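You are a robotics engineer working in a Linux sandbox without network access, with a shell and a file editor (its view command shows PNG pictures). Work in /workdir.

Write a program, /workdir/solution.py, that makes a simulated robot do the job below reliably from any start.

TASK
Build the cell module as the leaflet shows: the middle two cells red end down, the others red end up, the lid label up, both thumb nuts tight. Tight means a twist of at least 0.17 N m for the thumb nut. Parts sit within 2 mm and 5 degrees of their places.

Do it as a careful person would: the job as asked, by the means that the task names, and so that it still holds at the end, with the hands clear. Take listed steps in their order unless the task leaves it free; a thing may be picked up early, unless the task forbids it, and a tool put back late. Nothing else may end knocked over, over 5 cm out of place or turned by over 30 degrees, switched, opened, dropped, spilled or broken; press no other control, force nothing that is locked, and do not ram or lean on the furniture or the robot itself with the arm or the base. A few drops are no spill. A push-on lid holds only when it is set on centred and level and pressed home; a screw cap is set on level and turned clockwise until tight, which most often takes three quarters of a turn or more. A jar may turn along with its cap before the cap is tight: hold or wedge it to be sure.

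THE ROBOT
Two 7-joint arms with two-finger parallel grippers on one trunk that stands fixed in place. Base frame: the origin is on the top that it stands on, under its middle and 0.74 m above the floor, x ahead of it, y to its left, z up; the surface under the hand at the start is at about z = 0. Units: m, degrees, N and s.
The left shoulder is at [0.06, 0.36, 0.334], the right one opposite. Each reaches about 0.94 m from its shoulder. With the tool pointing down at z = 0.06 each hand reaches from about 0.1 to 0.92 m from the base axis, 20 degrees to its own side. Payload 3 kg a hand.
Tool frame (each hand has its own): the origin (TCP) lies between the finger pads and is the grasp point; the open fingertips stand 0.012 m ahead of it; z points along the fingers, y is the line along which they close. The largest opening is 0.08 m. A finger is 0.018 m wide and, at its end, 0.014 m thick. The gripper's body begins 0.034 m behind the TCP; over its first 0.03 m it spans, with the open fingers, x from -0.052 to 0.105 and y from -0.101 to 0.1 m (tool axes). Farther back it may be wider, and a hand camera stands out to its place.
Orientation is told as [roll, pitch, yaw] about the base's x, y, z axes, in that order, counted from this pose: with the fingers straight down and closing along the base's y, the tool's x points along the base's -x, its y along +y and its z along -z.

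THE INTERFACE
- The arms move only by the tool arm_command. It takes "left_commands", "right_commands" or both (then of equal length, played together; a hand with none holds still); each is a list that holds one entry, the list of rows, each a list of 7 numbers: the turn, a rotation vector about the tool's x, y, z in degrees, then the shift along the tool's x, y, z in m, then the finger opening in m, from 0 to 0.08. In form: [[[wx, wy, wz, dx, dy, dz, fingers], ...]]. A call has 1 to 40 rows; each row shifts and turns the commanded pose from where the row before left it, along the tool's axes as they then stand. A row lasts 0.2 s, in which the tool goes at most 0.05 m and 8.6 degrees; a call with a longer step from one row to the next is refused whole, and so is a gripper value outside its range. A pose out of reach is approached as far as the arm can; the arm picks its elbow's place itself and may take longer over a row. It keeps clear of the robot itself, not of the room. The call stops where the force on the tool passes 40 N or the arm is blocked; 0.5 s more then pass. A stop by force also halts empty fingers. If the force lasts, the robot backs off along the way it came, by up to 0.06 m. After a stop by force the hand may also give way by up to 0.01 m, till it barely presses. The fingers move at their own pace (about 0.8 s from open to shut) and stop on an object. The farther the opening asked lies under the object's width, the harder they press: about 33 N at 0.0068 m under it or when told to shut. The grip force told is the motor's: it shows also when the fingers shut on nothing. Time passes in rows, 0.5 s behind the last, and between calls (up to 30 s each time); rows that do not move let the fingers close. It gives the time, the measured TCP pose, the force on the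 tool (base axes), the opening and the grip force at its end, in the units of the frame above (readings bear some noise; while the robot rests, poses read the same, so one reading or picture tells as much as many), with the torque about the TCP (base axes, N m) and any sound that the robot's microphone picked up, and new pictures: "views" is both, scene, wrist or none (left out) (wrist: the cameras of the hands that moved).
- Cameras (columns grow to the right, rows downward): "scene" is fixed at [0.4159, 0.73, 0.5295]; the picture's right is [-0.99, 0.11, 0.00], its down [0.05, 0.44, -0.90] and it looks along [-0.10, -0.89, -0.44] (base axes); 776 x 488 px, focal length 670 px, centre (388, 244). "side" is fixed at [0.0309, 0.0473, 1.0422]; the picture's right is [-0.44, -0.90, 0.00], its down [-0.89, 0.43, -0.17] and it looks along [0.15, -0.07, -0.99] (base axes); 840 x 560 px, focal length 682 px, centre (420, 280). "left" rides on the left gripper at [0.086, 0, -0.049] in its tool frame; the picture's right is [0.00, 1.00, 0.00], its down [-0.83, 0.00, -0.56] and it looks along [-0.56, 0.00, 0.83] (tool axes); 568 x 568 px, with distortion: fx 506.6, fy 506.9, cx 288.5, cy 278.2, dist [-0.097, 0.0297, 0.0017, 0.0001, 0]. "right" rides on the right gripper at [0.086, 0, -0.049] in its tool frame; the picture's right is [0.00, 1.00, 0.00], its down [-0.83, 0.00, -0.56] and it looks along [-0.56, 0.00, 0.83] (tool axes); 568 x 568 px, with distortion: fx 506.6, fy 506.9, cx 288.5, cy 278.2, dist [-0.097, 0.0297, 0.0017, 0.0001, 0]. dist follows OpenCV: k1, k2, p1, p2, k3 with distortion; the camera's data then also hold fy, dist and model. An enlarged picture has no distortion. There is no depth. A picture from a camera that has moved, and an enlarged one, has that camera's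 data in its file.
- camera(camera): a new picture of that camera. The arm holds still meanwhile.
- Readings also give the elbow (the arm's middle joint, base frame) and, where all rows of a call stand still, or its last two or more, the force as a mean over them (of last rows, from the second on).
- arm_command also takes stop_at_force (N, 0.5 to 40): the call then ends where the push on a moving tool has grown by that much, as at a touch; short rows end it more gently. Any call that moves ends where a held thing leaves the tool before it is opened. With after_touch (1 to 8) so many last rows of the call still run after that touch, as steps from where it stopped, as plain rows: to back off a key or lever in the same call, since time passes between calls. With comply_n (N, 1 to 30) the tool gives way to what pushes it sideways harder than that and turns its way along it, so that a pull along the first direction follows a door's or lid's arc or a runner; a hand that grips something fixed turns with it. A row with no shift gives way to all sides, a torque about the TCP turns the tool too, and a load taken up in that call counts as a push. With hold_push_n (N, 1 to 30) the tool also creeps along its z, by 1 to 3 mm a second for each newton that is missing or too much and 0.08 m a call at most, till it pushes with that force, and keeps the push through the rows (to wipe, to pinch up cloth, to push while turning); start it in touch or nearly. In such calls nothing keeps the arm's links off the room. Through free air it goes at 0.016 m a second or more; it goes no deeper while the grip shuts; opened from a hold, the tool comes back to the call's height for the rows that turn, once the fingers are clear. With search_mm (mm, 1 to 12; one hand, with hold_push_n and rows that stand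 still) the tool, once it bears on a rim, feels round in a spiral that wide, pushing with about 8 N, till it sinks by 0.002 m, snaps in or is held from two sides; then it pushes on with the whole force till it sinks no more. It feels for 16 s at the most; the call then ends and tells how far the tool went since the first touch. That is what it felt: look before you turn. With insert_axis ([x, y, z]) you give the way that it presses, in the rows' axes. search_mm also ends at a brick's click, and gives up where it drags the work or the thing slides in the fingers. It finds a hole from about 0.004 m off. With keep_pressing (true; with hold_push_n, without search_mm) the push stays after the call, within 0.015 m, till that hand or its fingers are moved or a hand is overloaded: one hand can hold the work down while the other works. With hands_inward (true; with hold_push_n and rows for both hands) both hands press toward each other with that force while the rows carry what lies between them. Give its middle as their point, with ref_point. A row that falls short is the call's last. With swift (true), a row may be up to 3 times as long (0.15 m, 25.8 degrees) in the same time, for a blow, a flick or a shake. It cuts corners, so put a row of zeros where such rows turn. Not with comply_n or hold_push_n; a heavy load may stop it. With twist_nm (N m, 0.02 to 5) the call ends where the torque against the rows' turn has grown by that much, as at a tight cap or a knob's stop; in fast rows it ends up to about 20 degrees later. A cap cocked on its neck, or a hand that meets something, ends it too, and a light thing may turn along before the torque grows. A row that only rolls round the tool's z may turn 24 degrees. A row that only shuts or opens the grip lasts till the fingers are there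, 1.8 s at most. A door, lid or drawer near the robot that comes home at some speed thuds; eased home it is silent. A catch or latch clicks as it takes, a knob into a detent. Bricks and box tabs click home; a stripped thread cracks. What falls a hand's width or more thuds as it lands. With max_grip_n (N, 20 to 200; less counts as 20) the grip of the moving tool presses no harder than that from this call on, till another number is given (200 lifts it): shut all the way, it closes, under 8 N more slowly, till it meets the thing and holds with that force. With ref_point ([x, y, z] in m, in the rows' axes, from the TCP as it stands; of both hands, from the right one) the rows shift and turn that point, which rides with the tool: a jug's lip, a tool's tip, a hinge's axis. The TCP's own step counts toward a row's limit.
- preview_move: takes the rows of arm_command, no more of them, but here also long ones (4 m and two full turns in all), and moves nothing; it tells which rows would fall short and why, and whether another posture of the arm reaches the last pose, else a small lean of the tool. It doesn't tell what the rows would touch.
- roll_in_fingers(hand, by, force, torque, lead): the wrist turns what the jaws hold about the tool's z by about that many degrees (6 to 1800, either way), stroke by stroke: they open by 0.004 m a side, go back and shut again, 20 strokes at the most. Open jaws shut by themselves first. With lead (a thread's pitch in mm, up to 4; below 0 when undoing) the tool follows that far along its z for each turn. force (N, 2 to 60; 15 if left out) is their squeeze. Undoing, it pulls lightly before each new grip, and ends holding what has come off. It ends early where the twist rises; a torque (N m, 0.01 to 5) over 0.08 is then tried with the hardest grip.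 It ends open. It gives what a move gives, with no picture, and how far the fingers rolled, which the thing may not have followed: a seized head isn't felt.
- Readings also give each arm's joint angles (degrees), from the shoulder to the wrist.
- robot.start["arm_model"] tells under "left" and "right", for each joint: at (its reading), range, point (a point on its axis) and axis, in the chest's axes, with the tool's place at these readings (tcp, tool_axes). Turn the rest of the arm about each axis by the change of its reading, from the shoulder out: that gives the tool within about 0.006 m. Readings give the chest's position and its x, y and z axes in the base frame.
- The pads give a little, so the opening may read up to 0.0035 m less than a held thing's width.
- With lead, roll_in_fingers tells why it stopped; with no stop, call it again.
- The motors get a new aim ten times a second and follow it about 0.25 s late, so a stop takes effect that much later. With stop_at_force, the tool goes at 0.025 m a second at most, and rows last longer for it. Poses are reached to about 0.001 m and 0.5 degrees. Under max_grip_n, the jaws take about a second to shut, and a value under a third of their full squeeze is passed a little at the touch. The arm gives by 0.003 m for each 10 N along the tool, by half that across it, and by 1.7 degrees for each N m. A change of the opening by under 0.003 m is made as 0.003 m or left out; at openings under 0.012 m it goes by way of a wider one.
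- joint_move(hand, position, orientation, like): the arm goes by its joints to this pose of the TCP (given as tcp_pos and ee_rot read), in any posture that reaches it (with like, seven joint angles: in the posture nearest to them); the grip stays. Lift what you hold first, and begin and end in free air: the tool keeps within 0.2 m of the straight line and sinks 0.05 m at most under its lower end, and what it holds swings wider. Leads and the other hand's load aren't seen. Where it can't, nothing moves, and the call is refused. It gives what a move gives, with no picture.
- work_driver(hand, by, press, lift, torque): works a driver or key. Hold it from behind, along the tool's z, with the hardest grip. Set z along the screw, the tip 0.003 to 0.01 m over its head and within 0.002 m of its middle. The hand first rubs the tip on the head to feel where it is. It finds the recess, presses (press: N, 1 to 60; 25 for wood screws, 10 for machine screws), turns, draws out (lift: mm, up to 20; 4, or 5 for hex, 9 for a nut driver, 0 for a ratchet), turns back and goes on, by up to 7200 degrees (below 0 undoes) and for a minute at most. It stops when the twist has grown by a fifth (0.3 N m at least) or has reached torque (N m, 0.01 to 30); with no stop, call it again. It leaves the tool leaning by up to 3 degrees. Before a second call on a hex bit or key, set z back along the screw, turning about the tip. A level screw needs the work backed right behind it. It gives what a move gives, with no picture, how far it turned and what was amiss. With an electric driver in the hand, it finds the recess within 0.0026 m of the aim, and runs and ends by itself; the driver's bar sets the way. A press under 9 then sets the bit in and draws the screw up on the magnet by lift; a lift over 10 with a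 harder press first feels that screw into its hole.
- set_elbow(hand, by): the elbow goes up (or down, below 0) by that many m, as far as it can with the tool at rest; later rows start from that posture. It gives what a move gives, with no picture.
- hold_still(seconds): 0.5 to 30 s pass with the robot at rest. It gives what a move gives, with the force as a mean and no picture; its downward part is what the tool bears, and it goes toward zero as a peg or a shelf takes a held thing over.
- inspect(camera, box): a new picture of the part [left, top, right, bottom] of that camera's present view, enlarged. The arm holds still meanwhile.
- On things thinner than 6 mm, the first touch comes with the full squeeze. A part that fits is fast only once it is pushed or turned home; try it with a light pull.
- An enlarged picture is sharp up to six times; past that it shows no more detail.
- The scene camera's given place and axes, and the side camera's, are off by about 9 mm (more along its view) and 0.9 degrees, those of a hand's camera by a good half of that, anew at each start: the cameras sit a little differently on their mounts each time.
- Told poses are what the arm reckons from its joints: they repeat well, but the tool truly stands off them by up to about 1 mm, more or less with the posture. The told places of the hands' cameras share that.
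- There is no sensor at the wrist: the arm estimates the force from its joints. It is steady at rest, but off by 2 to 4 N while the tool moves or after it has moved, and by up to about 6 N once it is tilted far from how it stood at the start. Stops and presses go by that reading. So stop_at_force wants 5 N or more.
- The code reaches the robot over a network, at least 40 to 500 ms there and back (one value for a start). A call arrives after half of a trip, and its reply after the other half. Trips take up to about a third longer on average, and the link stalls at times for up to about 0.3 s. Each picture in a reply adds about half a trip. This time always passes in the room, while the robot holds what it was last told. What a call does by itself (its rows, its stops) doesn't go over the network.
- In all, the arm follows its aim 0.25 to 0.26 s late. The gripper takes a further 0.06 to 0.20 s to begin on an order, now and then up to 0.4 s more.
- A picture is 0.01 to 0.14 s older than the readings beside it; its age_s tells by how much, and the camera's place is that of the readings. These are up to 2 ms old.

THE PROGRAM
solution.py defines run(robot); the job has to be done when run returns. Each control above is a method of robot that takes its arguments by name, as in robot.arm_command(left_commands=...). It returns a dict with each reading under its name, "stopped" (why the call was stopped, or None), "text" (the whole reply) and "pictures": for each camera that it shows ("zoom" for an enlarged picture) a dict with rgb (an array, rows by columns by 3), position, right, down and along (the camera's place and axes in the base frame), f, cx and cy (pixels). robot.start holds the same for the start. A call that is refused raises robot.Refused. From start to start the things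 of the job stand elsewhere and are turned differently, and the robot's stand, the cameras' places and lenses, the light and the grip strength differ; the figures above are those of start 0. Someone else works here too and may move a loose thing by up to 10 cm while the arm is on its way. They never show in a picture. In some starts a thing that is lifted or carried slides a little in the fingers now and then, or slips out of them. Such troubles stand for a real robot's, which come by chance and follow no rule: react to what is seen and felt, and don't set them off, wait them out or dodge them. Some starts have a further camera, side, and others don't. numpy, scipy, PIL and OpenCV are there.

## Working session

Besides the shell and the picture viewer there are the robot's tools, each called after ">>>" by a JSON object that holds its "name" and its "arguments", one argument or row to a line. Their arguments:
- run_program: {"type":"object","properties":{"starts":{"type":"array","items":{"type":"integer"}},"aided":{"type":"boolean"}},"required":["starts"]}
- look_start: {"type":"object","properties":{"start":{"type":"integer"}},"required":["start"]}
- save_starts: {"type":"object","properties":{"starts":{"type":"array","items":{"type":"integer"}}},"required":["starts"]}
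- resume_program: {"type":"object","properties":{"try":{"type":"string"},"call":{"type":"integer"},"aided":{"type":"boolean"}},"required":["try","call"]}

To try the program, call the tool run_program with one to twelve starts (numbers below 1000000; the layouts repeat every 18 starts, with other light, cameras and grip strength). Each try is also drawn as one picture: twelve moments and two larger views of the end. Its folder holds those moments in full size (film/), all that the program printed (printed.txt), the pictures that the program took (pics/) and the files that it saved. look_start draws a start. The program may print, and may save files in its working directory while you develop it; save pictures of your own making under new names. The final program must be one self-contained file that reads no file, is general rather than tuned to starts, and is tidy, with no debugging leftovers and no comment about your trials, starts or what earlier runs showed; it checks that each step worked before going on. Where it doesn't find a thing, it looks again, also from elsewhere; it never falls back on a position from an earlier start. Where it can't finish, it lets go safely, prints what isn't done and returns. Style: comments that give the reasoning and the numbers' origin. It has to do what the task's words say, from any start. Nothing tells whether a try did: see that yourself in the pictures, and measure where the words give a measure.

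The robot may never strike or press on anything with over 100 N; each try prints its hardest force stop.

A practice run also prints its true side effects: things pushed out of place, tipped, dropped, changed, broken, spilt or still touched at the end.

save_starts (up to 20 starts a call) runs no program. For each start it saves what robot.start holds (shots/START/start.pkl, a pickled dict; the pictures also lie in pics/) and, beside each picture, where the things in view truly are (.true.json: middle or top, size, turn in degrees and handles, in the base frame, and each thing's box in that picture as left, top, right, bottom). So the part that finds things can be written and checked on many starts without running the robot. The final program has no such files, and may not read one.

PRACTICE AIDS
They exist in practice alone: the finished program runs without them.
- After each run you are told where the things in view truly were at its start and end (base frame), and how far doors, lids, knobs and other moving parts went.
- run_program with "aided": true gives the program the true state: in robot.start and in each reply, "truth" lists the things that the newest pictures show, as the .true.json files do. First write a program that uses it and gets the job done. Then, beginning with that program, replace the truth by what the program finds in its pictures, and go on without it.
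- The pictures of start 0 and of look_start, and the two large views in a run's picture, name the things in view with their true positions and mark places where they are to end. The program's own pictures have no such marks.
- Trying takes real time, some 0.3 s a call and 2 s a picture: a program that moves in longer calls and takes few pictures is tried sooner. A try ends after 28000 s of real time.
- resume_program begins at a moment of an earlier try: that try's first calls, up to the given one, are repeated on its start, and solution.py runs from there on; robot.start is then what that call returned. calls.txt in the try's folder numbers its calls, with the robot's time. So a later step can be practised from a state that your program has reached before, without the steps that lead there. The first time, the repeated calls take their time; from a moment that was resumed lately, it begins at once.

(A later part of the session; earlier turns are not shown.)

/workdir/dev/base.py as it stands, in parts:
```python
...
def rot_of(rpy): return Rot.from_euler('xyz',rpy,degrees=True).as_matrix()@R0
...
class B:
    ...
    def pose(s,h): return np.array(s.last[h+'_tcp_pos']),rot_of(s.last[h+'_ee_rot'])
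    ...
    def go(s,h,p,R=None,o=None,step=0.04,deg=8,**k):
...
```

View /workdir/v/a.png

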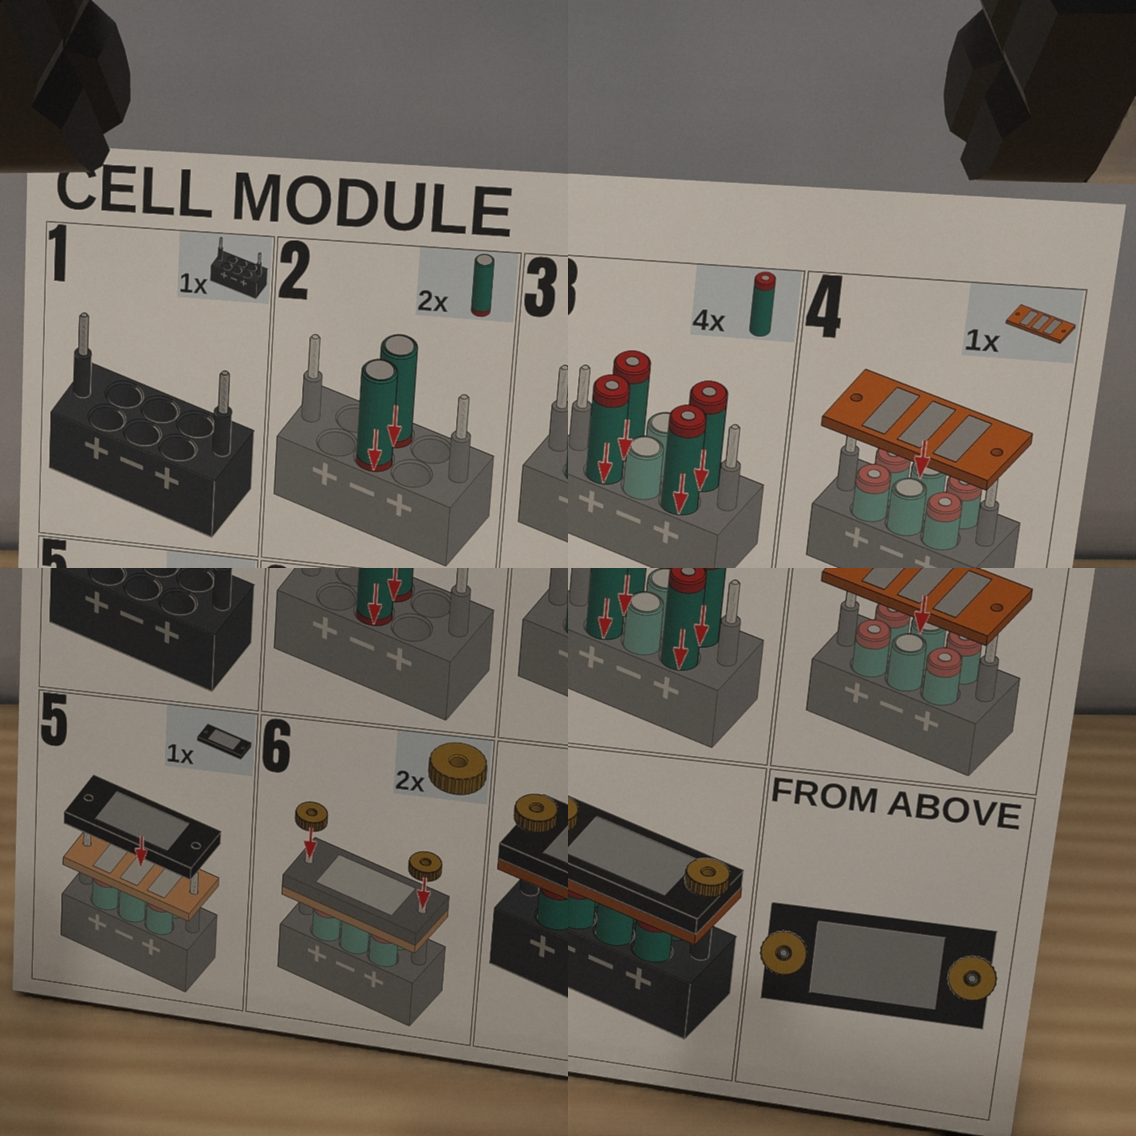

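View /workdir/v/b.png

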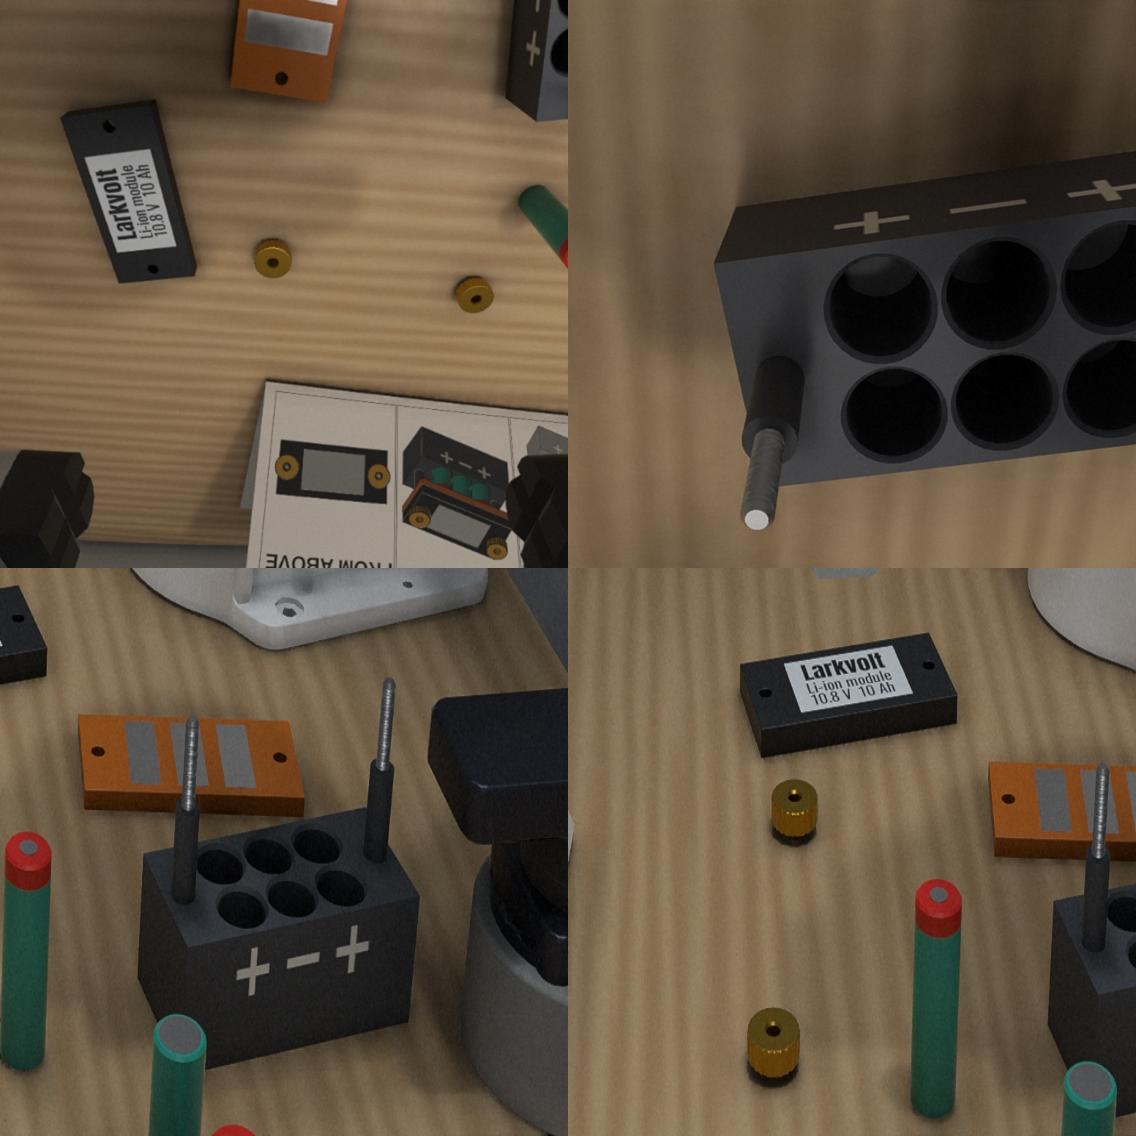

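```bash
cd /workdir; cat > dev/camvar.py <<'E'
import sys; sys.path.insert(0,'dev')
from base import *
ims=[]
for s in range(18):
    st=pickle.load(open(f'shots/{s}/start.pkl','rb'))
    for h in('left','right'):
        p=st['pictures'][h]; am=st['arm_model'][h]
        R=rot_of(st[h+'_ee_rot']); t=np.array(st[h+'_tcp_pos'])
        C=np.stack([p['right'],p['down'],p['along']],1)
        Ct=R.T@C
        print(s,h,np.round(R.T@(p['position']-t)*1000,1),np.round(Rot.from_matrix(Ct).as_euler('xyz',degrees=True),2),p['f'],p.get('fy'),p['cx'],p['cy'],p.get('dist'),p['rgb'].shape)
        if s<8: ims.append(cv2.resize(p['rgb'][int(p['rgb'].shape[0]*.68):,:,::-1],(568,182)))
cv2.imwrite('v/a.png',np.vstack([np.hstack(ims[i:i+2]) for i in range(0,16,2)]))
E
python3 dev/camvar.py
```

```text
0 left [ 86.8  -1.1 -48.8] [-3.431e+01 -4.000e-02  8.988e+01] 506.6 506.9 288.5 278.2 [-0.097   0.0297  0.0017  0.0001  0.    ] (568, 568, 3)
0 right [ 85.5  -1.1 -48.4] [-34.32   0.    89.97] 506.6 506.9 288.5 278.2 [-0.097   0.0297  0.0017  0.0001  0.    ] (568, 568, 3)
1 left [ 86.4   0.6 -48.7] [-3.424e+01  3.000e-02  8.990e+01] 506.6 506.9 288.5 278.2 [-0.097   0.0297  0.0017  0.0001  0.    ] (568, 568, 3)
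1 right [ 86.8  -0.4 -48.5] [-3.421e+01 -3.000e-02  8.993e+01] 506.6 506.9 288.5 278.2 [-0.097   0.0297  0.0017  0.0001  0.    ] (568, 568, 3)
2 left [ 85.2   0.1 -49.1] [-3.415e+01 -5.000e-02  9.011e+01] 506.6 506.9 288.5 278.2 [-0.097   0.0297  0.0017  0.0001  0.    ] (568, 568, 3)
2 right [ 85.9   0.9 -48.7] [-3.420e+01 -6.000e-02  9.012e+01] 506.6 506.9 288.5 278.2 [-0.097   0.0297  0.0017  0.0001  0.    ] (568, 568, 3)
3 left [ 85.6  -0.8 -49. ] [-3.412e+01  2.000e-02  9.006e+01] 506.6 506.9 288.5 278.2 [-0.097   0.0297  0.0017  0.0001  0.    ] (568, 568, 3)
3 right [ 84.9   0.4 -48.5] [-3.413e+01 -3.000e-02  8.996e+01] 506.6 506.9 288.5 278.2 [-0.097   0.0297  0.0017  0.0001  0.    ] (568, 568, 3)
4 left [ 86.6   1.1 -49. ] [-3.414e+01 -6.000e-02  8.999e+01] 506.6 506.9 288.5 278.2 [-0.097   0.0297  0.0017  0.0001  0.    ] (568, 568, 3)
4 right [ 87.7  -0.3 -48.8] [-3.421e+01 -3.000e-02  8.992e+01] 506.6 506.9 288.5 278.2 [-0.097   0.0297  0.0017  0.0001  0.    ] (568, 568, 3)
5 left [ 84.   -0.4 -46.3] [-34.1   -0.12  89.9 ] 506.6 506.9 288.5 278.2 [-0.097   0.0297  0.0017  0.0001  0.    ] (568, 568, 3)
5 right [ 85.    0.  -48.7] [-34.11  -0.12  89.94] 506.6 506.9 288.5 278.2 [-0.097   0.0297  0.0017  0.0001  0.    ] (568, 568, 3)
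6 left [ 86.4  -0.5 -48.8] [-3.418e+01 -3.000e-02  9.006e+01] 506.6 506.9 288.5 278.2 [-0.097   0.0297  0.0017  0.0001  0.    ] (568, 568, 3)
6 right [ 85.5  -0.9 -48.5] [-3.415e+01 -8.000e-02  9.007e+01] 506.6 506.9 288.5 278.2 [-0.097   0.0297  0.0017  0.0001  0.    ] (568, 568, 3)
7 left [ 86.6  -0.5 -49. ] [-3.417e+01 -3.000e-02  9.003e+01] 506.6 506.9 288.5 278.2 [-0.097   0.0297  0.0017  0.0001  0.    ] (568, 568, 3)
7 right [ 85.9  -1.3 -48.5] [-3.412e+01 -2.000e-02  9.008e+01] 506.6 506.9 288.5 278.2 [-0.097   0.0297  0.0017  0.0001  0.    ] (568, 568, 3)
8 left [ 85.4  -1.  -48.8] [-3.426e+01 -8.000e-02  9.005e+01] 506.6 506.9 288.5 278.2 [-0.097   0.0297  0.0017  0.0001  0.    ] (568, 568, 3)
8 right [ 84.7   0.3 -48.6] [-3.427e+01 -8.000e-02  9.001e+01] 506.6 506.9 288.5 278.2 [-0.097   0.0297  0.0017  0.0001  0.    ] (568, 568, 3)
9 left [ 86.2   0.6 -49.1] [-3.415e+01  5.000e-02  9.000e+01] 506.6 506.9 288.5 278.2 [-0.097   0.0297  0.0017  0.0001  0.    ] (568, 568, 3)
9 right [ 87.4   0.3 -48.7] [-3.417e+01  3.000e-02  9.006e+01] 506.6 506.9 288.5 278.2 [-0.097   0.0297  0.0017  0.0001  0.    ] (568, 568, 3)
10 left [ 85.6  -0.9 -49. ] [-3.420e+01 -6.000e-02  8.988e+01] 506.6 506.9 288.5 278.2 [-0.097   0.0297  0.0017  0.0001  0.    ] (568, 568, 3)
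10 right [ 84.9   0.4 -48.8] [-3.424e+01 -4.000e-02  8.988e+01] 506.6 506.9 288.5 278.2 [-0.097   0.0297  0.0017  0.0001  0.    ] (568, 568, 3)
11 left [ 86.8  -0.6 -48.6] [-3.431e+01 -1.000e-02  9.007e+01] 506.6 506.9 288.5 278.2 [-0.097   0.0297  0.0017  0.0001  0.    ] (568, 568, 3)
11 right [ 85.7  -1.3 -48.5] [-34.31  -0.    90.07] 506.6 506.9 288.5 278.2 [-0.097   0.0297  0.0017  0.0001  0.    ] (568, 568, 3)
12 left [ 85.7   0.9 -48.8] [-3.425e+01 -3.000e-02  9.001e+01] 506.6 506.9 288.5 278.2 [-0.097   0.0297  0.0017  0.0001  0.    ] (568, 568, 3)
12 right [ 86.8   0.9 -48.4] [-34.26  -0.    90.03] 506.6 506.9 288.5 278.2 [-0.097   0.0297  0.0017  0.0001  0.    ] (568, 568, 3)
13 left [ 86.8   0.3 -48.8] [-34.22   0.    90.04] 506.6 506.9 288.5 278.2 [-0.097   0.0297  0.0017  0.0001  0.    ] (568, 568, 3)
13 right [ 86.8  -1.3 -48.6] [-3.419e+01  3.000e-02  9.002e+01] 506.6 506.9 288.5 278.2 [-0.097   0.0297  0.0017  0.0001  0.    ] (568, 568, 3)
14 left [ 85.5   0.6 -48.9] [-3.428e+01 -1.000e-02  9.000e+01] 506.6 506.9 288.5 278.2 [-0.097   0.0297  0.0017  0.0001  0.    ] (568, 568, 3)
14 right [ 86.8   1.3 -48.5] [-3.422e+01 -1.000e-02  9.003e+01] 506.6 506.9 288.5 278.2 [-0.097   0.0297  0.0017  0.0001  0.    ] (568, 568, 3)
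15 left [ 85.7   0.8 -49. ] [-3.411e+01  2.000e-02  8.998e+01] 506.6 506.9 288.5 278.2 [-0.097   0.0297  0.0017  0.0001  0.    ] (568, 568, 3)
15 right [ 86.8   1.  -48.6] [-3.419e+01  2.000e-02  8.994e+01] 506.6 506.9 288.5 278.2 [-0.097   0.0297  0.0017  0.0001  0.    ] (568, 568, 3)
16 left [ 86.6  -0.5 -48.7] [-3.438e+01 -7.000e-02  8.997e+01] 506.6 506.9 288.5 278.2 [-0.097   0.0297  0.0017  0.0001  0.    ] (568, 568, 3)
16 right [ 85.8  -0.9 -48.7] [-3.435e+01 -7.000e-02  9.001e+01] 506.6 506.9 288.5 278.2 [-0.097   0.0297  0.0017  0.0001  0.    ] (568, 568, 3)
17 left [ 86.5  -0.8 -48.7] [-3.422e+01  6.000e-02  9.000e+01] 506.6 506.9 288.5 278.2 [-0.097   0.0297  0.0017  0.0001  0.    ] (568, 568, 3)
17 right [ 85.7  -1.2 -48.5] [-3.418e+01  2.000e-02  8.998e+01] 506.6 506.9 288.5 278.2 [-0.097   0.0297  0.0017  0.0001  0.    ] (568, 568, 3)
```

View /workdir/v/a.png

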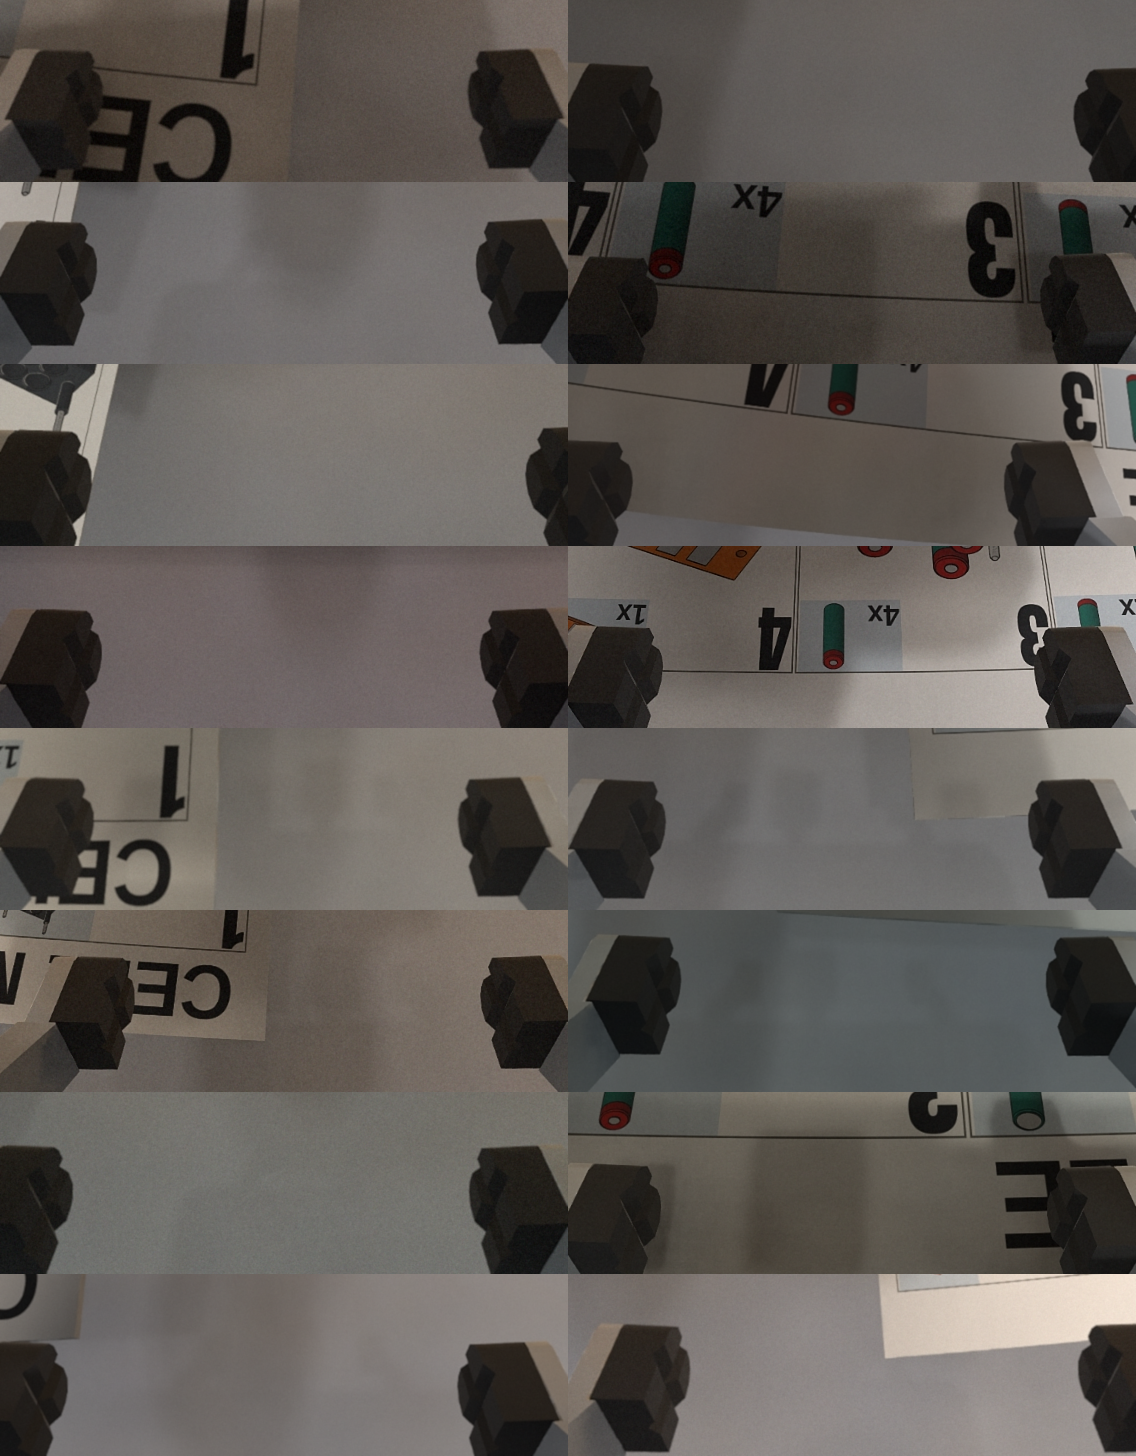

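```bash
cd /workdir; cat dev/base.py > solution.py; cat >> solution.py <<'E'
def look_pose(target,yaw,dist,pitch=0.0):
    R=Rot.from_euler('z',yaw,degrees=True).as_matrix()@rot_of([0,pitch,0])
    cam=np.array([0.086,0,-0.049]); ax=np.array([-0.56,0,0.83]); ax/=np.linalg.norm(ax)
    return np.array(target)-R@(cam+ax*dist),R
def run(robot):
    b=B(robot); data=[]
    def snap(h,tag):
        r=robot.hold_still(seconds=0.5); b.last=r
        c=robot.camera(camera=h)
        data.append(dict(tag=tag,h=h,pic=c['pictures'][h],read={k:v for k,v in r.items() if k not in('pictures','truth')},truth=c.get('truth')))
    for h in('left','right'):
        p,R=b.pose(h); b.go(h,[p[0]-0.05,p[1],0.38])
    b.go('left',[0.35,0.4,0.38])
    b.go('right',[0.35,-0.2,0.38])
    case=[0.285,-0.055,0.05]
    for yaw,dist,pitch in [(0,.3,0),(0,.18,0),(45,.18,0),(90,.18,0),(90,.18,30),(135,.2,0),(45,.25,20),(0,.2,34),(-45,.18,0),(-90,.18,0),(-90,.25,20)]:
        p,R=look_pose(case,yaw,dist,pitch); b.go('right',p,R); snap('right','case')
    b.go('right',[0.3,-0.2,0.25],rot_of([0,0,0]))
    for name,t in(('plate',[0.21,-0.252,0.008]),('lid',[0.358,-0.243,0.012])):
        for yaw,dist,pitch in [(0,.22,0),(60,.2,20),(-50,.2,0)]:
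            p,R=look_pose(t,yaw,dist,pitch); b.go('right',p,R); snap('right',name)
    b.go('right',[0.33,-0.35,0.38],rot_of([0,0,0]))
    b.go('left',[0.33,0.1,0.3])
    for yaw,dist,pitch in [(0,.3,0),(0,.18,0),(-45,.18,0),(-90,.18,0),(-90,.2,30),(45,.2,0)]:
        p,R=look_pose(case,yaw,dist,pitch); b.go('left',p,R); snap('left','case')
    for name,t in(('nut',[0.279,0.093,0.04]),('block',[0.333,0.222,0.05])):
        for yaw,dist,pitch in [(0,.17,0),(-60,.2,20),(50,.18,0)]:
            p,R=look_pose(t,yaw,dist,pitch); b.go('left',p,R); snap('left',name)
    pickle.dump(data,open('data.pkl','wb'))
    b.go('left',[0.3,0.25,0.25],rot_of([0,0,0]))
    for tgt,yaw in(([0.033,0.161,0.07],0),([0.033,0.161,0.07],180),([0.033,0.161,0.07],-90),([0.179,0.401,0.07],0),([0.179,0.401,0.07],90),([0.179,0.401,0.07],180),([0.1,0.02,0.07],0),([0.1,0.02,0.07],90),([0.1,0.02,0.07],170)):
        for h in('left','right'):
            p0,Ra=b.pose(h); Rb=rot_of([0,0,yaw])
            rows=b.rows(p0,Ra,np.array(tgt)+[0,0,.15],Rb,0.08,step=9,deg=400)+[[0,0,0,0,0,0.15,0.08]]
            try:
                r=robot.preview_move(**{h+'_commands':[rows]})
                print(h,tgt,yaw,{k:v for k,v in r.items() if k not in('truth',)})
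            except robot.Refused as e: print(h,tgt,yaw,'refused',e)
E
```

```text
(no output)
```

>>> {"name": "run_program", "arguments": {
  "starts": [3],
  "aided": true
}}

```text
start 3: the program ran to its end; ended at 152 s after 113 calls; force stops 0; side effects: none; picture: runs/003_start3/film.png
truly, at the start (base frame, m): cell case middle [0.285, -0.055, 0.051], turned -91.0 degrees; battery cell middle [0.101, 0.123, 0.035], turned 79.0 degrees; battery cell middle [0.308, 0.225, 0.041], turned -97.0 degrees; battery cell middle [0.364, 0.269, 0.041], turned -97.0 degrees; battery cell middle [0.302, 0.176, 0.041], turned -97.0 degrees; battery cell middle [0.358, 0.219, 0.041], turned -97.0 degrees; battery cell middle [0.437, 0.116, 0.035], turned 167.0 degrees; contact plate middle [0.21, -0.252, 0.004], turned 65.0 degrees; module lid middle [0.358, -0.243, 0.006], turned 76.0 degrees; thumb nut middle [0.279, 0.093, 0.007], turned -135.0 degrees; thumb nut middle [0.429, 0.012, 0.007], turned 61.0 degrees; leaflet middle [0.59, -0.085, 0.133], turned -89.0 degrees; cell block middle [0.333, 0.222, 0.012], turned -97.0 degrees
truly, at the end (base frame, m): cell case middle [0.285, -0.055, 0.051], turned -91.0 degrees; battery cell middle [0.101, 0.123, 0.035], turned 79.0 degrees; battery cell middle [0.308, 0.225, 0.041], turned -97.0 degrees; battery cell middle [0.364, 0.269, 0.041], turned -97.0 degrees; battery cell middle [0.302, 0.176, 0.041], turned -97.0 degrees; battery cell middle [0.358, 0.219, 0.041], turned -97.0 degrees; battery cell middle [0.437, 0.116, 0.035], turned 167.0 degrees; contact plate middle [0.21, -0.252, 0.004], turned 65.0 degrees; module lid middle [0.358, -0.243, 0.006], turned 76.0 degrees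; thumb nut middle [0.279, 0.093, 0.007], turned -135.0 degrees; thumb nut middle [0.429, 0.012, 0.007], turned 61.0 degrees; cell block middle [0.333, 0.222, 0.012], turned -97.0 degrees
d would fall short': "row 2 (row 2: the arm would meet the robot's body; short by 0.079 m and 0.0 degrees; no clear posture reaches the last pose from here; it does with the tool turned by [-15.0, 0.0, 0.0] degrees about the base axes)", 'pictures': {}}
right [0.1, 0.02, 0.07] 0 {'stopped': None, 'text': "right hand would fall short: row 2 (row 2: the arm would meet the robot's body; short by 0.086 m and 0.0 degrees; no clear posture reaches the last pose from here; it does with the tool turned by [-15.0, 0.0, 0.0] degrees about the base axes)", 'right hand would fall short': "row 2 (row 2: the arm would meet the robot's body; short by 0.086 m and 0.0 degrees; no clear posture reaches the last pose from here; it does with the tool turned by [-15.0, 0.0, 0.0] degrees about the base axes)", 'pictures': {}}
left [0.1, 0.02, 0.07] 90 {'stopped': None, 'text': "left hand would fall short: row 1, 2 (row 1: the arm would meet the robot's body; short by 0.028 m and 8.0 degrees; no clear posture reaches the last pose from here; it does with the tool turned by [-11.0, 11.0, 0.0] degrees about the base axes)", 'left hand would fall short': "row 1, 2 (row 1: the arm would meet the robot's body; short by 0.028 m and 8.0 degrees; no clear posture reaches the last pose from here; it does with the tool turned by [-11.0, 11.0, 0.0] degrees about the base axes)", 'pictures': {}}
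right [0.1, 0.02, 0.07] 90 {'stopped': None, 'text': "right hand would fall short: row 2 (row 2: the arm would meet the robot's body; short by 0.07 m and 0.0 degrees; no clear posture reaches the last pose from here; it does with the tool turned by [-11.0, 11.0, 0.0] degrees about the base axes)", 'right hand would fall short': "row 2 (row 2: the arm would meet the robot's body; short by 0.07 m and 0.0 degrees; no clear posture reaches the last pose from here; it does with the tool turned by [-11.0, 11.0, 0.0] degrees about the base axes)", 'pictures': {}}
left [0.1, 0.02, 0.07] 170 {'stopped': None, 'text': 'left hand would fall short: row 1, 2 (row 1: joint 2, 7 at its end (1 is at the shoulder); short by 0.113 m and 62.0 degrees; another posture of the arm reaches the last pose)', 'left hand would fall short': 'row 1, 2 (row 1: joint 2, 7 at its end (1 is at the shoulder); short by 0.113 m and 62.0 degrees; another posture of the arm reaches the last pose)', 'pictures': {}}
right [0.1, 0.02, 0.07] 170 {'stopped': None, 'text': 'every row is in reach', 'every row is in reach': '', 'pictures': {}}
```

```bash
cd /workdir; d=$(ls -d runs/* | tail -1); ls $d; cut -c1-900 $d/printed.txt | sed -n '1,200p' | grep -v "^go" ; grep "^go" $d/printed.txt | cut -c1-170 | head -20
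```

```text
calls.txt
data.pkl
film
film.png
pics
printed.txt
solution.py
left [0.033, 0.161, 0.07] 0 {'stopped': None, 'text': 'left hand would fall short: row 1, 2 (row 1: joint 2, 4 at its end (1 is at the shoulder); short by 0.218 m and 0.0 degrees; no clear posture reaches the last pose from here; it does with the tool turned by [11.0, 11.0, 0.0] degrees about the base axes)', 'left hand would fall short': 'row 1, 2 (row 1: joint 2, 4 at its end (1 is at the shoulder); short by 0.218 m and 0.0 degrees; no clear posture reaches the last pose from here; it does with the tool turned by [11.0, 11.0, 0.0] degrees about the base axes)', 'pictures': {}}
right [0.033, 0.161, 0.07] 0 {'stopped': None, 'text': "right hand would fall short: row 1, 2 (row 1: the arm would meet the robot's body; short by 0.082 m and 0.0 degrees; no clear posture reaches the last pose from here; it does with the tool turned by [11.0, 11.0, 0.0] degrees about the base axes)", 'right hand would fall short': "row 1, 2 (row 1: the arm would meet the robot's body; short by 0.082 m and 0.0 degrees; no clear posture reaches the last pose from here; it does with the tool turned by [11.0, 11.0, 0.0] degrees about the base axes)", 'pictures': {}}
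left [0.033, 0.161, 0.07] 180 {'stopped': None, 'text': 'left hand would fall short: row 1, 2 (row 1: joint 2, 4 at its end (1 is at the shoulder); short by 0.216 m and 138.0 degrees; no clear posture reaches the last pose from here; it does with the tool turned by [0.0, -15.0, 0.0] degrees about the base axes)', 'left hand would fall short': 'row 1, 2 (row 1: joint 2, 4 at its end (1 is at the shoulder); short by 0.216 m and 138.0 degrees; no clear posture reaches the last pose from here; it does with the tool turned by [0.0, -15.0, 0.0] degrees about the base axes)', 'pictures': {}}
right [0.033, 0.161, 0.07] 180 {'stopped': None, 'text': 'right hand would fall short: row 1, 2 (row 1: the arm would meet the other arm; short by 0.051 m and 15.0 degrees; no clear posture reaches the last pose from here; it does with the tool turned by [15.0, 0.0, 0.0] degrees about the base axes)', 'right hand would fall short': 'row 1, 2 (row 1: the arm would meet the other arm; short by 0.051 m and 15.0 degrees; no clear posture reaches the last pose from here; it does with the tool turned by [15.0, 0.0, 0.0] degrees about the base axes)', 'pictures': {}}
left [0.033, 0.161, 0.07] -90 {'stopped': None, 'text': "left hand would fall short: row 1, 2 (row 1: the arm would meet the robot's body; short by 0.222 m and 71.0 degrees; no clear posture reaches the last pose from here; it does with the tool turned by [11.0, 11.0, 0.0] degrees about the base axes)", 'left hand would fall short': "row 1, 2 (row 1: the arm would meet the robot's body; short by 0.222 m and 71.0 degrees; no clear posture reaches the last pose from here; it does with the tool turned by [11.0, 11.0, 0.0] degrees about the base axes)", 'pictures': {}}
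right [0.033, 0.161, 0.07] -90 {'stopped': None, 'text': "right hand would fall short: row 1, 2 (row 1: the arm would meet the robot's body; short by 0.165 m and 24.0 degrees; no clear posture reaches the last pose from here; it does with the tool turned by [11.0, 11.0, 0.0] degrees about the base axes)", 'right hand would fall short': "row 1, 2 (row 1: the arm would meet the robot's body; short by 0.165 m and 24.0 degrees; no clear posture reaches the last pose from here; it does with the tool turned by [11.0, 11.0, 0.0] degrees about the base axes)", 'pictures': {}}
left [0.179, 0.401, 0.07] 0 {'stopped': None, 'text': "left hand would fall short: row 1, 2 (row 1: the arm would meet the robot's body; short by 0.15 m and 0.0 degrees; no clear posture reaches the last pose from here)", 'left hand would fall short': "row 1, 2 (row 1: the arm would meet the robot's body; short by 0.15 m and 0.0 degrees; no clear posture reaches the last pose from here)", 'pictures': {}}
right [0.179, 0.401, 0.07] 0 {'stopped': None, 'text': 'right hand would fall short: row 1, 2 (row 1: the arm would meet the other arm; short by 0.319 m and 0.0 degrees; no clear posture reaches the last pose from here)', 'right hand would fall short': 'row 1, 2 (row 1: the arm would meet the other arm; short by 0.319 m and 0.0 degrees; no clear posture reaches the last pose from here)', 'pictures': {}}
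left [0.179, 0.401, 0.07] 90 {'stopped': None, 'text': 'left hand would fall short: row 1, 2 (row 1: joint 2, 4 at its end (1 is at the shoulder); short by 0.147 m and 67.0 degrees; no clear posture reaches the last pose from here)', 'left hand would fall short': 'row 1, 2 (row 1: joint 2, 4 at its end (1 is at the shoulder); short by 0.147 m and 67.0 degrees; no clear posture reaches the last pose from here)', 'pictures': {}}
right [0.179, 0.401, 0.07] 90 {'stopped': None, 'text': 'right hand would fall short: row 1, 2 (row 1: the arm would meet the other arm; short by 0.319 m and 37.0 degrees; no clear posture reaches the last pose from here)', 'right hand would fall short': 'row 1, 2 (row 1: the arm would meet the other arm; short by 0.319 m and 37.0 degrees; no clear posture reaches the last pose from here)', 'pictures': {}}
left [0.179, 0.401, 0.07] 180 {'stopped': None, 'text': 'left hand would fall short: row 1, 2 (row 1: joint 2, 4 at its end (1 is at the shoulder); short by 0.147 m and 135.0 degrees; no clear posture reaches the last pose from here; it does with the tool turned by [-21.0, 21.0, 0.0] degrees about the base axes)', 'left hand would fall short': 'row 1, 2 (row 1: joint 2, 4 at its end (1 is at the shoulder); short by 0.147 m and 135.0 degrees; no clear posture reaches the last pose from here; it does with the tool turned by [-21.0, 21.0, 0.0] degrees about the base axes)', 'pictures': {}}
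right [0.179, 0.401, 0.07] 180 {'stopped': None, 'text': 'right hand would fall short: row 1, 2 (row 1: the arm would meet the other arm; short by 0.327 m and 76.0 degrees; no clear posture reaches the last pose from here)', 'right hand would fall short': 'row 1, 2 (row 1: the arm would meet the other arm; short by 0.327 m and 76.0 degrees; no clear posture reaches the last pose from here)', 'pictures': {}}
left [0.1, 0.02, 0.07] 0 {'stopped': None, 'text': "left hand would fall short: row 2 (row 2: the arm would meet the robot's body; short by 0.079 m and 0.0 degrees; no clear posture reaches the last pose from here; it does with the tool turned by [-15.0, 0.0, 0.0] degrees about the base axes)", 'left hand would fall short': "row 2 (row 2: the arm would meet the robot's body; short by 0.079 m and 0.0 degrees; no clear posture reaches the last pose from here; it does with the tool turned by [-15.0, 0.0, 0.0] degrees about the base axes)", 'pictures': {}}
right [0.1, 0.02, 0.07] 0 {'stopped': None, 'text': "right hand would fall short: row 2 (row 2: the arm would meet the robot's body; short by 0.086 m and 0.0 degrees; no clear posture reaches the last pose from here; it does with the tool turned by [-15.0, 0.0, 0.0] degrees about the base axes)", 'right hand would fall short': "row 2 (row 2: the arm would meet the robot's body; short by 0.086 m and 0.0 degrees; no clear posture reaches the last pose from here; it does with the tool turned by [-15.0, 0.0, 0.0] degrees about the base axes)", 'pictures': {}}
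left [0.1, 0.02, 0.07] 90 {'stopped': None, 'text': "left hand would fall short: row 1, 2 (row 1: the arm would meet the robot's body; short by 0.028 m and 8.0 degrees; no clear posture reaches the last pose from here; it does with the tool turned by [-11.0, 11.0, 0.0] degrees about the base axes)", 'left hand would fall short': "row 1, 2 (row 1: the arm would meet the robot's body; short by 0.028 m and 8.0 degrees; no clear posture reaches the last pose from here; it does with the tool turned by [-11.0, 11.0, 0.0] degrees about the base axes)", 'pictures': {}}
right [0.1, 0.02, 0.07] 90 {'stopped': None, 'text': "right hand would fall short: row 2 (row 2: the arm would meet the robot's body; short by 0.07 m and 0.0 degrees; no clear posture reaches the last pose from here; it does with the tool turned by [-11.0, 11.0, 0.0] degrees about the base axes)", 'right hand would fall short': "row 2 (row 2: the arm would meet the robot's body; short by 0.07 m and 0.0 degrees; no clear posture reaches the last pose from here; it does with the tool turned by [-11.0, 11.0, 0.0] degrees about the base axes)", 'pictures': {}}
left [0.1, 0.02, 0.07] 170 {'stopped': None, 'text': 'left hand would fall short: row 1, 2 (row 1: joint 2, 7 at its end (1 is at the shoulder); short by 0.113 m and 62.0 degrees; another posture of the arm reaches the last pose)', 'left hand would fall short': 'row 1, 2 (row 1: joint 2, 7 at its end (1 is at the shoulder); short by 0.113 m and 62.0 degrees; another posture of the arm reaches the last pose)', 'pictures': {}}
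right [0.1, 0.02, 0.07] 170 {'stopped': None, 'text': 'every row is in reach', 'every row is in reach': '', 'pictures': {}}
go left [0.4833 0.3287 0.38  ] -> [0.4825 0.3284 0.3801] [0.0, -0.2, 0.1] err [-0.8 -0.3  0.1] F [-1.4, -0.2, -0.3] o 0.08 0.2 t 1.6 None
go right [ 0.4935 -0.1637  0.38  ] -> [ 0.4927 -0.1639  0.3795] [0.0, -0.1, 0.0] err [-0.8 -0.2 -0.5] F [0.1, -0.6, 1.2] o 0.08 0.0 t 3.1 None
go left [0.35 0.4  0.38] -> [0.3504 0.4001 0.3792] [-0.1, -0.2, 0.0] err [ 0.4  0.1 -0.8] F [-0.8, 0.1, -0.4] o 0.08 0.1 t 4.8 None
go right [ 0.35 -0.2   0.38] -> [ 0.3493 -0.2004  0.3794] [0.1, -0.2, -0.1] err [-0.7 -0.4 -0.6] F [-0.5, -0.8, -0.6] o 0.08 0.1 t 6.5 None
go right [ 0.2032 -0.055   0.2497] -> [ 0.2034 -0.055   0.2501] [-0.2, -0.1, -0.1] err [0.2 0.  0.4] F [0.3, -2.0, 1.6] o 0.08 0.0 t 8.8 None
go right [ 0.2703 -0.055   0.1502] -> [ 0.2698 -0.0548  0.1502] [-0.1, 0.3, 0.0] err [-0.5  0.2 -0. ] F [-0.7, -1.6, 2.0] o 0.08 0.1 t 12.6 None
go right [ 0.2746 -0.0654  0.1502] -> [ 0.2746 -0.0655  0.1499] [0.1, 0.1, 45.2] err [-0.  -0.1 -0.3] F [-0.8, 0.1, -0.1] o 0.08 0.2 t 16.6 None
go right [ 0.285  -0.0697  0.1502] -> [ 0.2857 -0.07    0.1501] [0.2, 0.2, 90.0] err [ 0.7 -0.3 -0.1] F [-1.4, -0.8, 0.9] o 0.08 0.0 t 20.7 None
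go right [ 0.285  -0.0176  0.1441] -> [ 0.2841 -0.0169  0.145 ] [-0.2, 29.8, 90.3] err [-0.9  0.7  0.9] F [-0.5, -2.7, -0.8] o 0.08 0.0 t 24.6 None
go right [ 0.3033 -0.0733  0.1668] -> [ 0.3034 -0.0734  0.1675] [-0.4, 0.1, 134.9] err [ 0.1 -0.1  0.7] F [-1.5, -0.1, 0.1] o 0.08 0.0 t 28.8 None
go right [ 0.2875 -0.0525  0.2171] -> [ 0.2874 -0.0529  0.2172] [0.2, 20.4, 44.9] err [-0.1 -0.4  0.1] F [-0.5, -2.6, -0.7] o 0.08 0.0 t 34.0 None
go right [ 0.3289 -0.055   0.1613] -> [ 0.3295 -0.0546  0.1615] [-0.1, 33.7, 0.0] err [0.6 0.4 0.2] F [-1.3, -1.3, -0.3] o 0.08 0.1 t 38.0 None
go right [ 0.2746 -0.0446  0.1502] -> [ 0.2745 -0.0457  0.1509] [0.2, 0.3, -44.9] err [-0.1 -1.1  0.7] F [0.7, -1.2, 1.3] o 0.08 0.1 t 42.4 None
go right [ 0.285  -0.0403  0.1502] -> [ 0.2849 -0.0397  0.1499] [-0.3, -0.3, -90.0] err [-0.1  0.6 -0.3] F [-0.5, -1.5, 1.6] o 0.08 0.0 t 46.7 None
go right [ 0.285  -0.0585  0.2171] -> [ 0.2849 -0.0587  0.2164] [0.3, 20.0, -90.2] err [-0.1 -0.2 -0.7] F [-1.1, 0.3, 0.4] o 0.08 0.0 t 50.2 None
go right [ 0.3  -0.2   0.25] -> [ 0.3    -0.1997  0.2501] [0.2, 0.3, 0.4] err [0.  0.3 0.1] F [-0.6, -0.5, -1.2] o 0.08 0.1 t 55.5 None
go right [ 0.173  -0.252   0.1414] -> [ 0.254  -0.2188  0.2108] [0.0, -0.3, 0.2] err [81.  33.2 69.4] F [-0.2, -0.7, 0.6] o 0.08 0.0 t 57.4 None
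go right [ 0.2178 -0.2385  0.1266] -> [ 0.2178 -0.2388  0.1264] [0.1, 20.1, 59.9] err [-0.  -0.3 -0.2] F [0.6, -1.7, 0.9] o 0.08 0.1 t 61.9 None
go right [ 0.1934 -0.2322  0.1248] -> [ 0.2127 -0.236   0.1257] [-4.6, 15.7, 30.2] err [19.3 -3.8  0.9] F [-0.4, -2.3, -0.2] o 0.08 0.0 t 65.6 None
go right [ 0.321  -0.243   0.1454] -> [ 0.2901 -0.2411  0.1406] [-1.8, 4.3, 8.8] err [-30.9   1.9  -4.8] F [-2.0, -1.3, -0.3] o 0.08 0.0 t 69.2 None
```

```bash
cd /workdir; python3 -c "
import cv2,numpy as np,pickle
D=pickle.load(open('runs/003_start3/data.pkl','rb'))
print(len(D))
ims=[]
for i,d in enumerate(D):
    im=cv2.resize(d['pic']['rgb'][:,:,::-1],(284,284),interpolation=cv2.INTER_AREA); cv2.putText(im,str(i),(5,20),0,.6,(0,255,255),2); ims.append(im)
while len(ims)%6: ims.append(ims[0]*0)
cv2.imwrite('v/a.jpg',np.vstack([np.hstack(ims[i:i+6]) for i in range(0,len(ims),6)]))
print(D[0]['read']['text']); print(D[0]['truth'])
"; grep "^go" runs/003_start3/printed.txt | cut -c1-150 | tail -18
```

```text
29
clock: 10.2
left_tcp_pos: [0.3506, 0.4002, 0.3796]
left_ee_rot: [0.0, 0.0, 0.1]
left_ft_force: [-0.8, 0.3, -0.6]
left_mean force: [-0.91, 0.39, -0.56]
left_torque: [-0.03, -0.02, -0.1]
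left_opening: 0.08
left_grip_force: 0.1
left_joint angles: [-4.2, -49.7, -2.9, 153.9, -2.3, 75.8, -5.5]
left_elbow: [-0.127, 0.3499, 0.601]
right_tcp_pos: [0.2033, -0.0548, 0.2505]
right_ee_rot: [0.0, 0.0, 0.0]
right_ft_force: [0.3, -1.8, 1.5]
right_mean force: [0.06, -1.85, 1.45]
right_torque: [0.46, -0.11, 0.03]
right_opening: 0.08
right_grip_force: 0.1
right_joint angles: [35.0, -36.2, 32.0, 161.6, 23.2, 52.7, 47.2]
right_elbow: [-0.0718, -0.3989, 0.6298]
chest position: [-0.0001, 0.0002, 0.3339]
chest axes: [[1.0, 0.0, 0.0], [0.0, 1.0, 0.0], [0.0, 0.0, 1.0]]
head pan, tilt: [-11.6, 68.3]
[{'name': 'cell case', 'centre': [0.285, -0.055, 0.051], 'size': [0.116, 0.054, 0.103], 'yaw': -91.0, 'tilt': 0, 'foot_top_z': [0.0, 0.103]}, {'name': 'battery cell', 'centre': [0.101, 0.123, 0.035], 'size': [0.021, 0.021, 0.07], 'yaw': 79.0, 'tilt': 0, 'foot_top_z': [0.0, 0.07]}, {'name': 'battery cell', 'centre': [0.308, 0.225, 0.041], 'size': [0.021, 0.021, 0.07], 'yaw': -97.0, 'tilt': 0, 'foot_top_z': [0.006, 0.076]}, {'name': 'battery cell', 'centre': [0.364, 0.269, 0.041], 'size': [0.021, 0.021, 0.07], 'yaw': -97.0, 'tilt': 180, 'foot_top_z': [0.006, 0.076]}, {'name': 'battery cell', 'centre': [0.302, 0.176, 0.041], 'size': [0.021, 0.021, 0.07], 'yaw': -97.0, 'tilt': 180, 'foot_top_z': [0.006, 0.076]}, {'name': 'battery cell', 'centre': [0.358, 0.219, 0.041], 'size': [0.021, 0.021, 0.07], 'yaw': -97.0, 'tilt': 0, 'foot_top_z': [0.006, 0.076]}, {'name': 'battery cell', 'centre': [0.437, 0.116, 0.035], 'size': [0.021, 0.021, 0.07], 'yaw': 167.0, 'tilt': 0, 'foot_top_z': [0.0, 0.07]}, {'name': 'contact plate', 'centre': [0.21, -0.252, 0.004], 'size': [0.116, 0.054, 0.008], 'yaw': 65.0, 'tilt': 0, 'foot_top_z': [0.0, 0.008]}, {'name': 'module lid', 'centre': [0.358, -0.243, 0.006],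 'size': [0.116, 0.054, 0.012], 'yaw': 76.0, 'tilt': 0, 'foot_top_z': [0.0, 0.012]}, {'name': 'thumb nut', 'centre': [0.279, 0.093, 0.007], 'size': [0.025, 0.025, 0.013], 'yaw': -135.0, 'tilt': 0, 'foot_top_z': [0.0, 0.013]}, {'name': 'thumb nut', 'centre': [0.429, 0.012, 0.007], 'size': [0.025, 0.025, 0.013], 'yaw': 61.0, 'tilt': 0, 'foot_top_z': [0.0, 0.013]}, {'name': 'cell block', 'centre': [0.333, 0.222, 0.012], 'size': [0.15, 0.096, 0.024], 'yaw': -97.0, 'tilt': 0, 'foot_top_z': [0.0, 0.024]}, {'name': 'leaflet', 'centre': [0.59, -0.085, 0.133], 'size': [0.42, 0.193, 0.265], 'yaw': -89.0, 'tilt': 0, 'foot_top_z': [0.0, 0.265]}]
go right [ 0.321  -0.243   0.1454] -> [ 0.2901 -0.2411  0.1406] [-1.8, 4.3, 8.8] err [-30.9   1.9  -4.8] F [-2.0, -1.3, -0.3] o 0.08 0.0 t 69.2 None
go right [ 0.3658 -0.2295  0.1306] -> [ 0.3657 -0.2293  0.1299] [0.0, 19.8, 60.0] err [-0.1  0.2 -0.7] F [-1.0, -2.8, -0.8] o 0.08 0.2 t 74.1 None
go right [ 0.3414 -0.2232  0.1288] -> [ 0.3412 -0.2234  0.13  ] [-0.5, 0.1, -50.2] err [-0.2 -0.2  1.2] F [0.6, -1.0, 0.8] o 0.08 0.0 t 79.8 None
go right [ 0.33 -0.35  0.38] -> [ 0.3299 -0.35    0.3793] [0.3, -0.4, 0.2] err [-0.1  0.  -0.7] F [-0.9, 0.6, -0.2] o 0.08 0.1 t 84.2 None
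go left [0.33 0.1  0.3 ] -> [0.329  0.0999 0.3006] [0.3, 0.0, 0.1] err [-1.  -0.1  0.6] F [-1.6, -0.3, 0.4] o 0.08 0.1 t 86.8 None
go left [ 0.2032 -0.055   0.2497] -> [ 0.2026 -0.0543  0.25  ] [0.2, -0.1, 0.1] err [-0.6  0.7  0.3] F [-1.1, 1.0, -0.8] o 0.08 0.0 t 89.1 None
go left [ 0.2703 -0.055   0.1502] -> [ 0.2705 -0.0558  0.1506] [0.1, 0.3, -0.4] err [ 0.2 -0.8  0.4] F [0.0, 0.7, 0.5] o 0.08 0.0 t 92.7 None
go left [ 0.2746 -0.0446  0.1502] -> [ 0.2744 -0.0437  0.1493] [-0.1, -0.1, -44.8] err [-0.2  0.9 -0.9] F [-0.4, 0.5, -0.2] o 0.08 0.1 t 96.8 None
go left [ 0.285  -0.0403  0.1502] -> [ 0.2853 -0.0406  0.1502] [0.1, 0.0, -90.4] err [ 0.3 -0.3 -0. ] F [-0.2, 0.5, -1.3] o 0.08 0.0 t 100.9 None
go left [ 0.285  -0.091   0.1641] -> [ 0.2846 -0.0915  0.1646] [0.1, 30.1, -89.7] err [-0.4 -0.5  0.5] F [0.3, 1.2, 0.8] o 0.08 0.0 t 104.6 None
go left [ 0.2667 -0.0733  0.1668] -> [ 0.2674 -0.0737  0.1668] [-0.1, 0.1, 45.0] err [ 0.7 -0.4  0. ] F [-0.7, 0.7, -0.5] o 0.08 0.0 t 111.1 None
go left [0.2699 0.093  0.1319] -> [0.2695 0.094  0.1321] [-0.1, 0.0, 0.0] err [-0.4  1.   0.2] F [0.3, 1.3, -1.4] o 0.08 0.1 t 115.3 None
go left [0.2868 0.0795 0.1586] -> [0.2866 0.0791 0.1592] [0.0, 20.4, -60.0] err [-0.2 -0.4  0.6] F [-1.1, 1.3, 0.5] o 0.08 0.2 t 119.8 None
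go left [0.2696 0.0818 0.1402] -> [0.2692 0.0819 0.1402] [-0.2, -0.2, 49.9] err [-0.4  0.1 -0. ] F [-1.6, 0.4, 0.6] o 0.08 0.0 t 125.7 None
go left [0.3239 0.222  0.1419] -> [0.3245 0.2212 0.1416] [-0.2, 0.3, 0.0] err [ 0.6 -0.8 -0.3] F [0.0, -0.3, -0.1] o 0.08 0.0 t 130.0 None
go left [0.3408 0.2085 0.1686] -> [0.3406 0.2092 0.1692] [-0.1, 20.0, -60.5] err [-0.2  0.7  0.6] F [-0.9, -1.7, 0.5] o 0.08 0.1 t 134.4 None
go left [0.3236 0.2108 0.1502] -> [0.3238 0.2111 0.1502] [0.1, -0.2, 50.1] err [ 0.2  0.3 -0. ] F [0.3, 0.3, 0.6] o 0.08 0.1 t 140.3 None
go left [0.3  0.25 0.25] -> [0.299  0.2497 0.2496] [-0.3, -0.1, 0.1] err [-1.  -0.3 -0.4] F [-1.4, 1.3, 0.8] o 0.08 0.1 t 144.8 None
```

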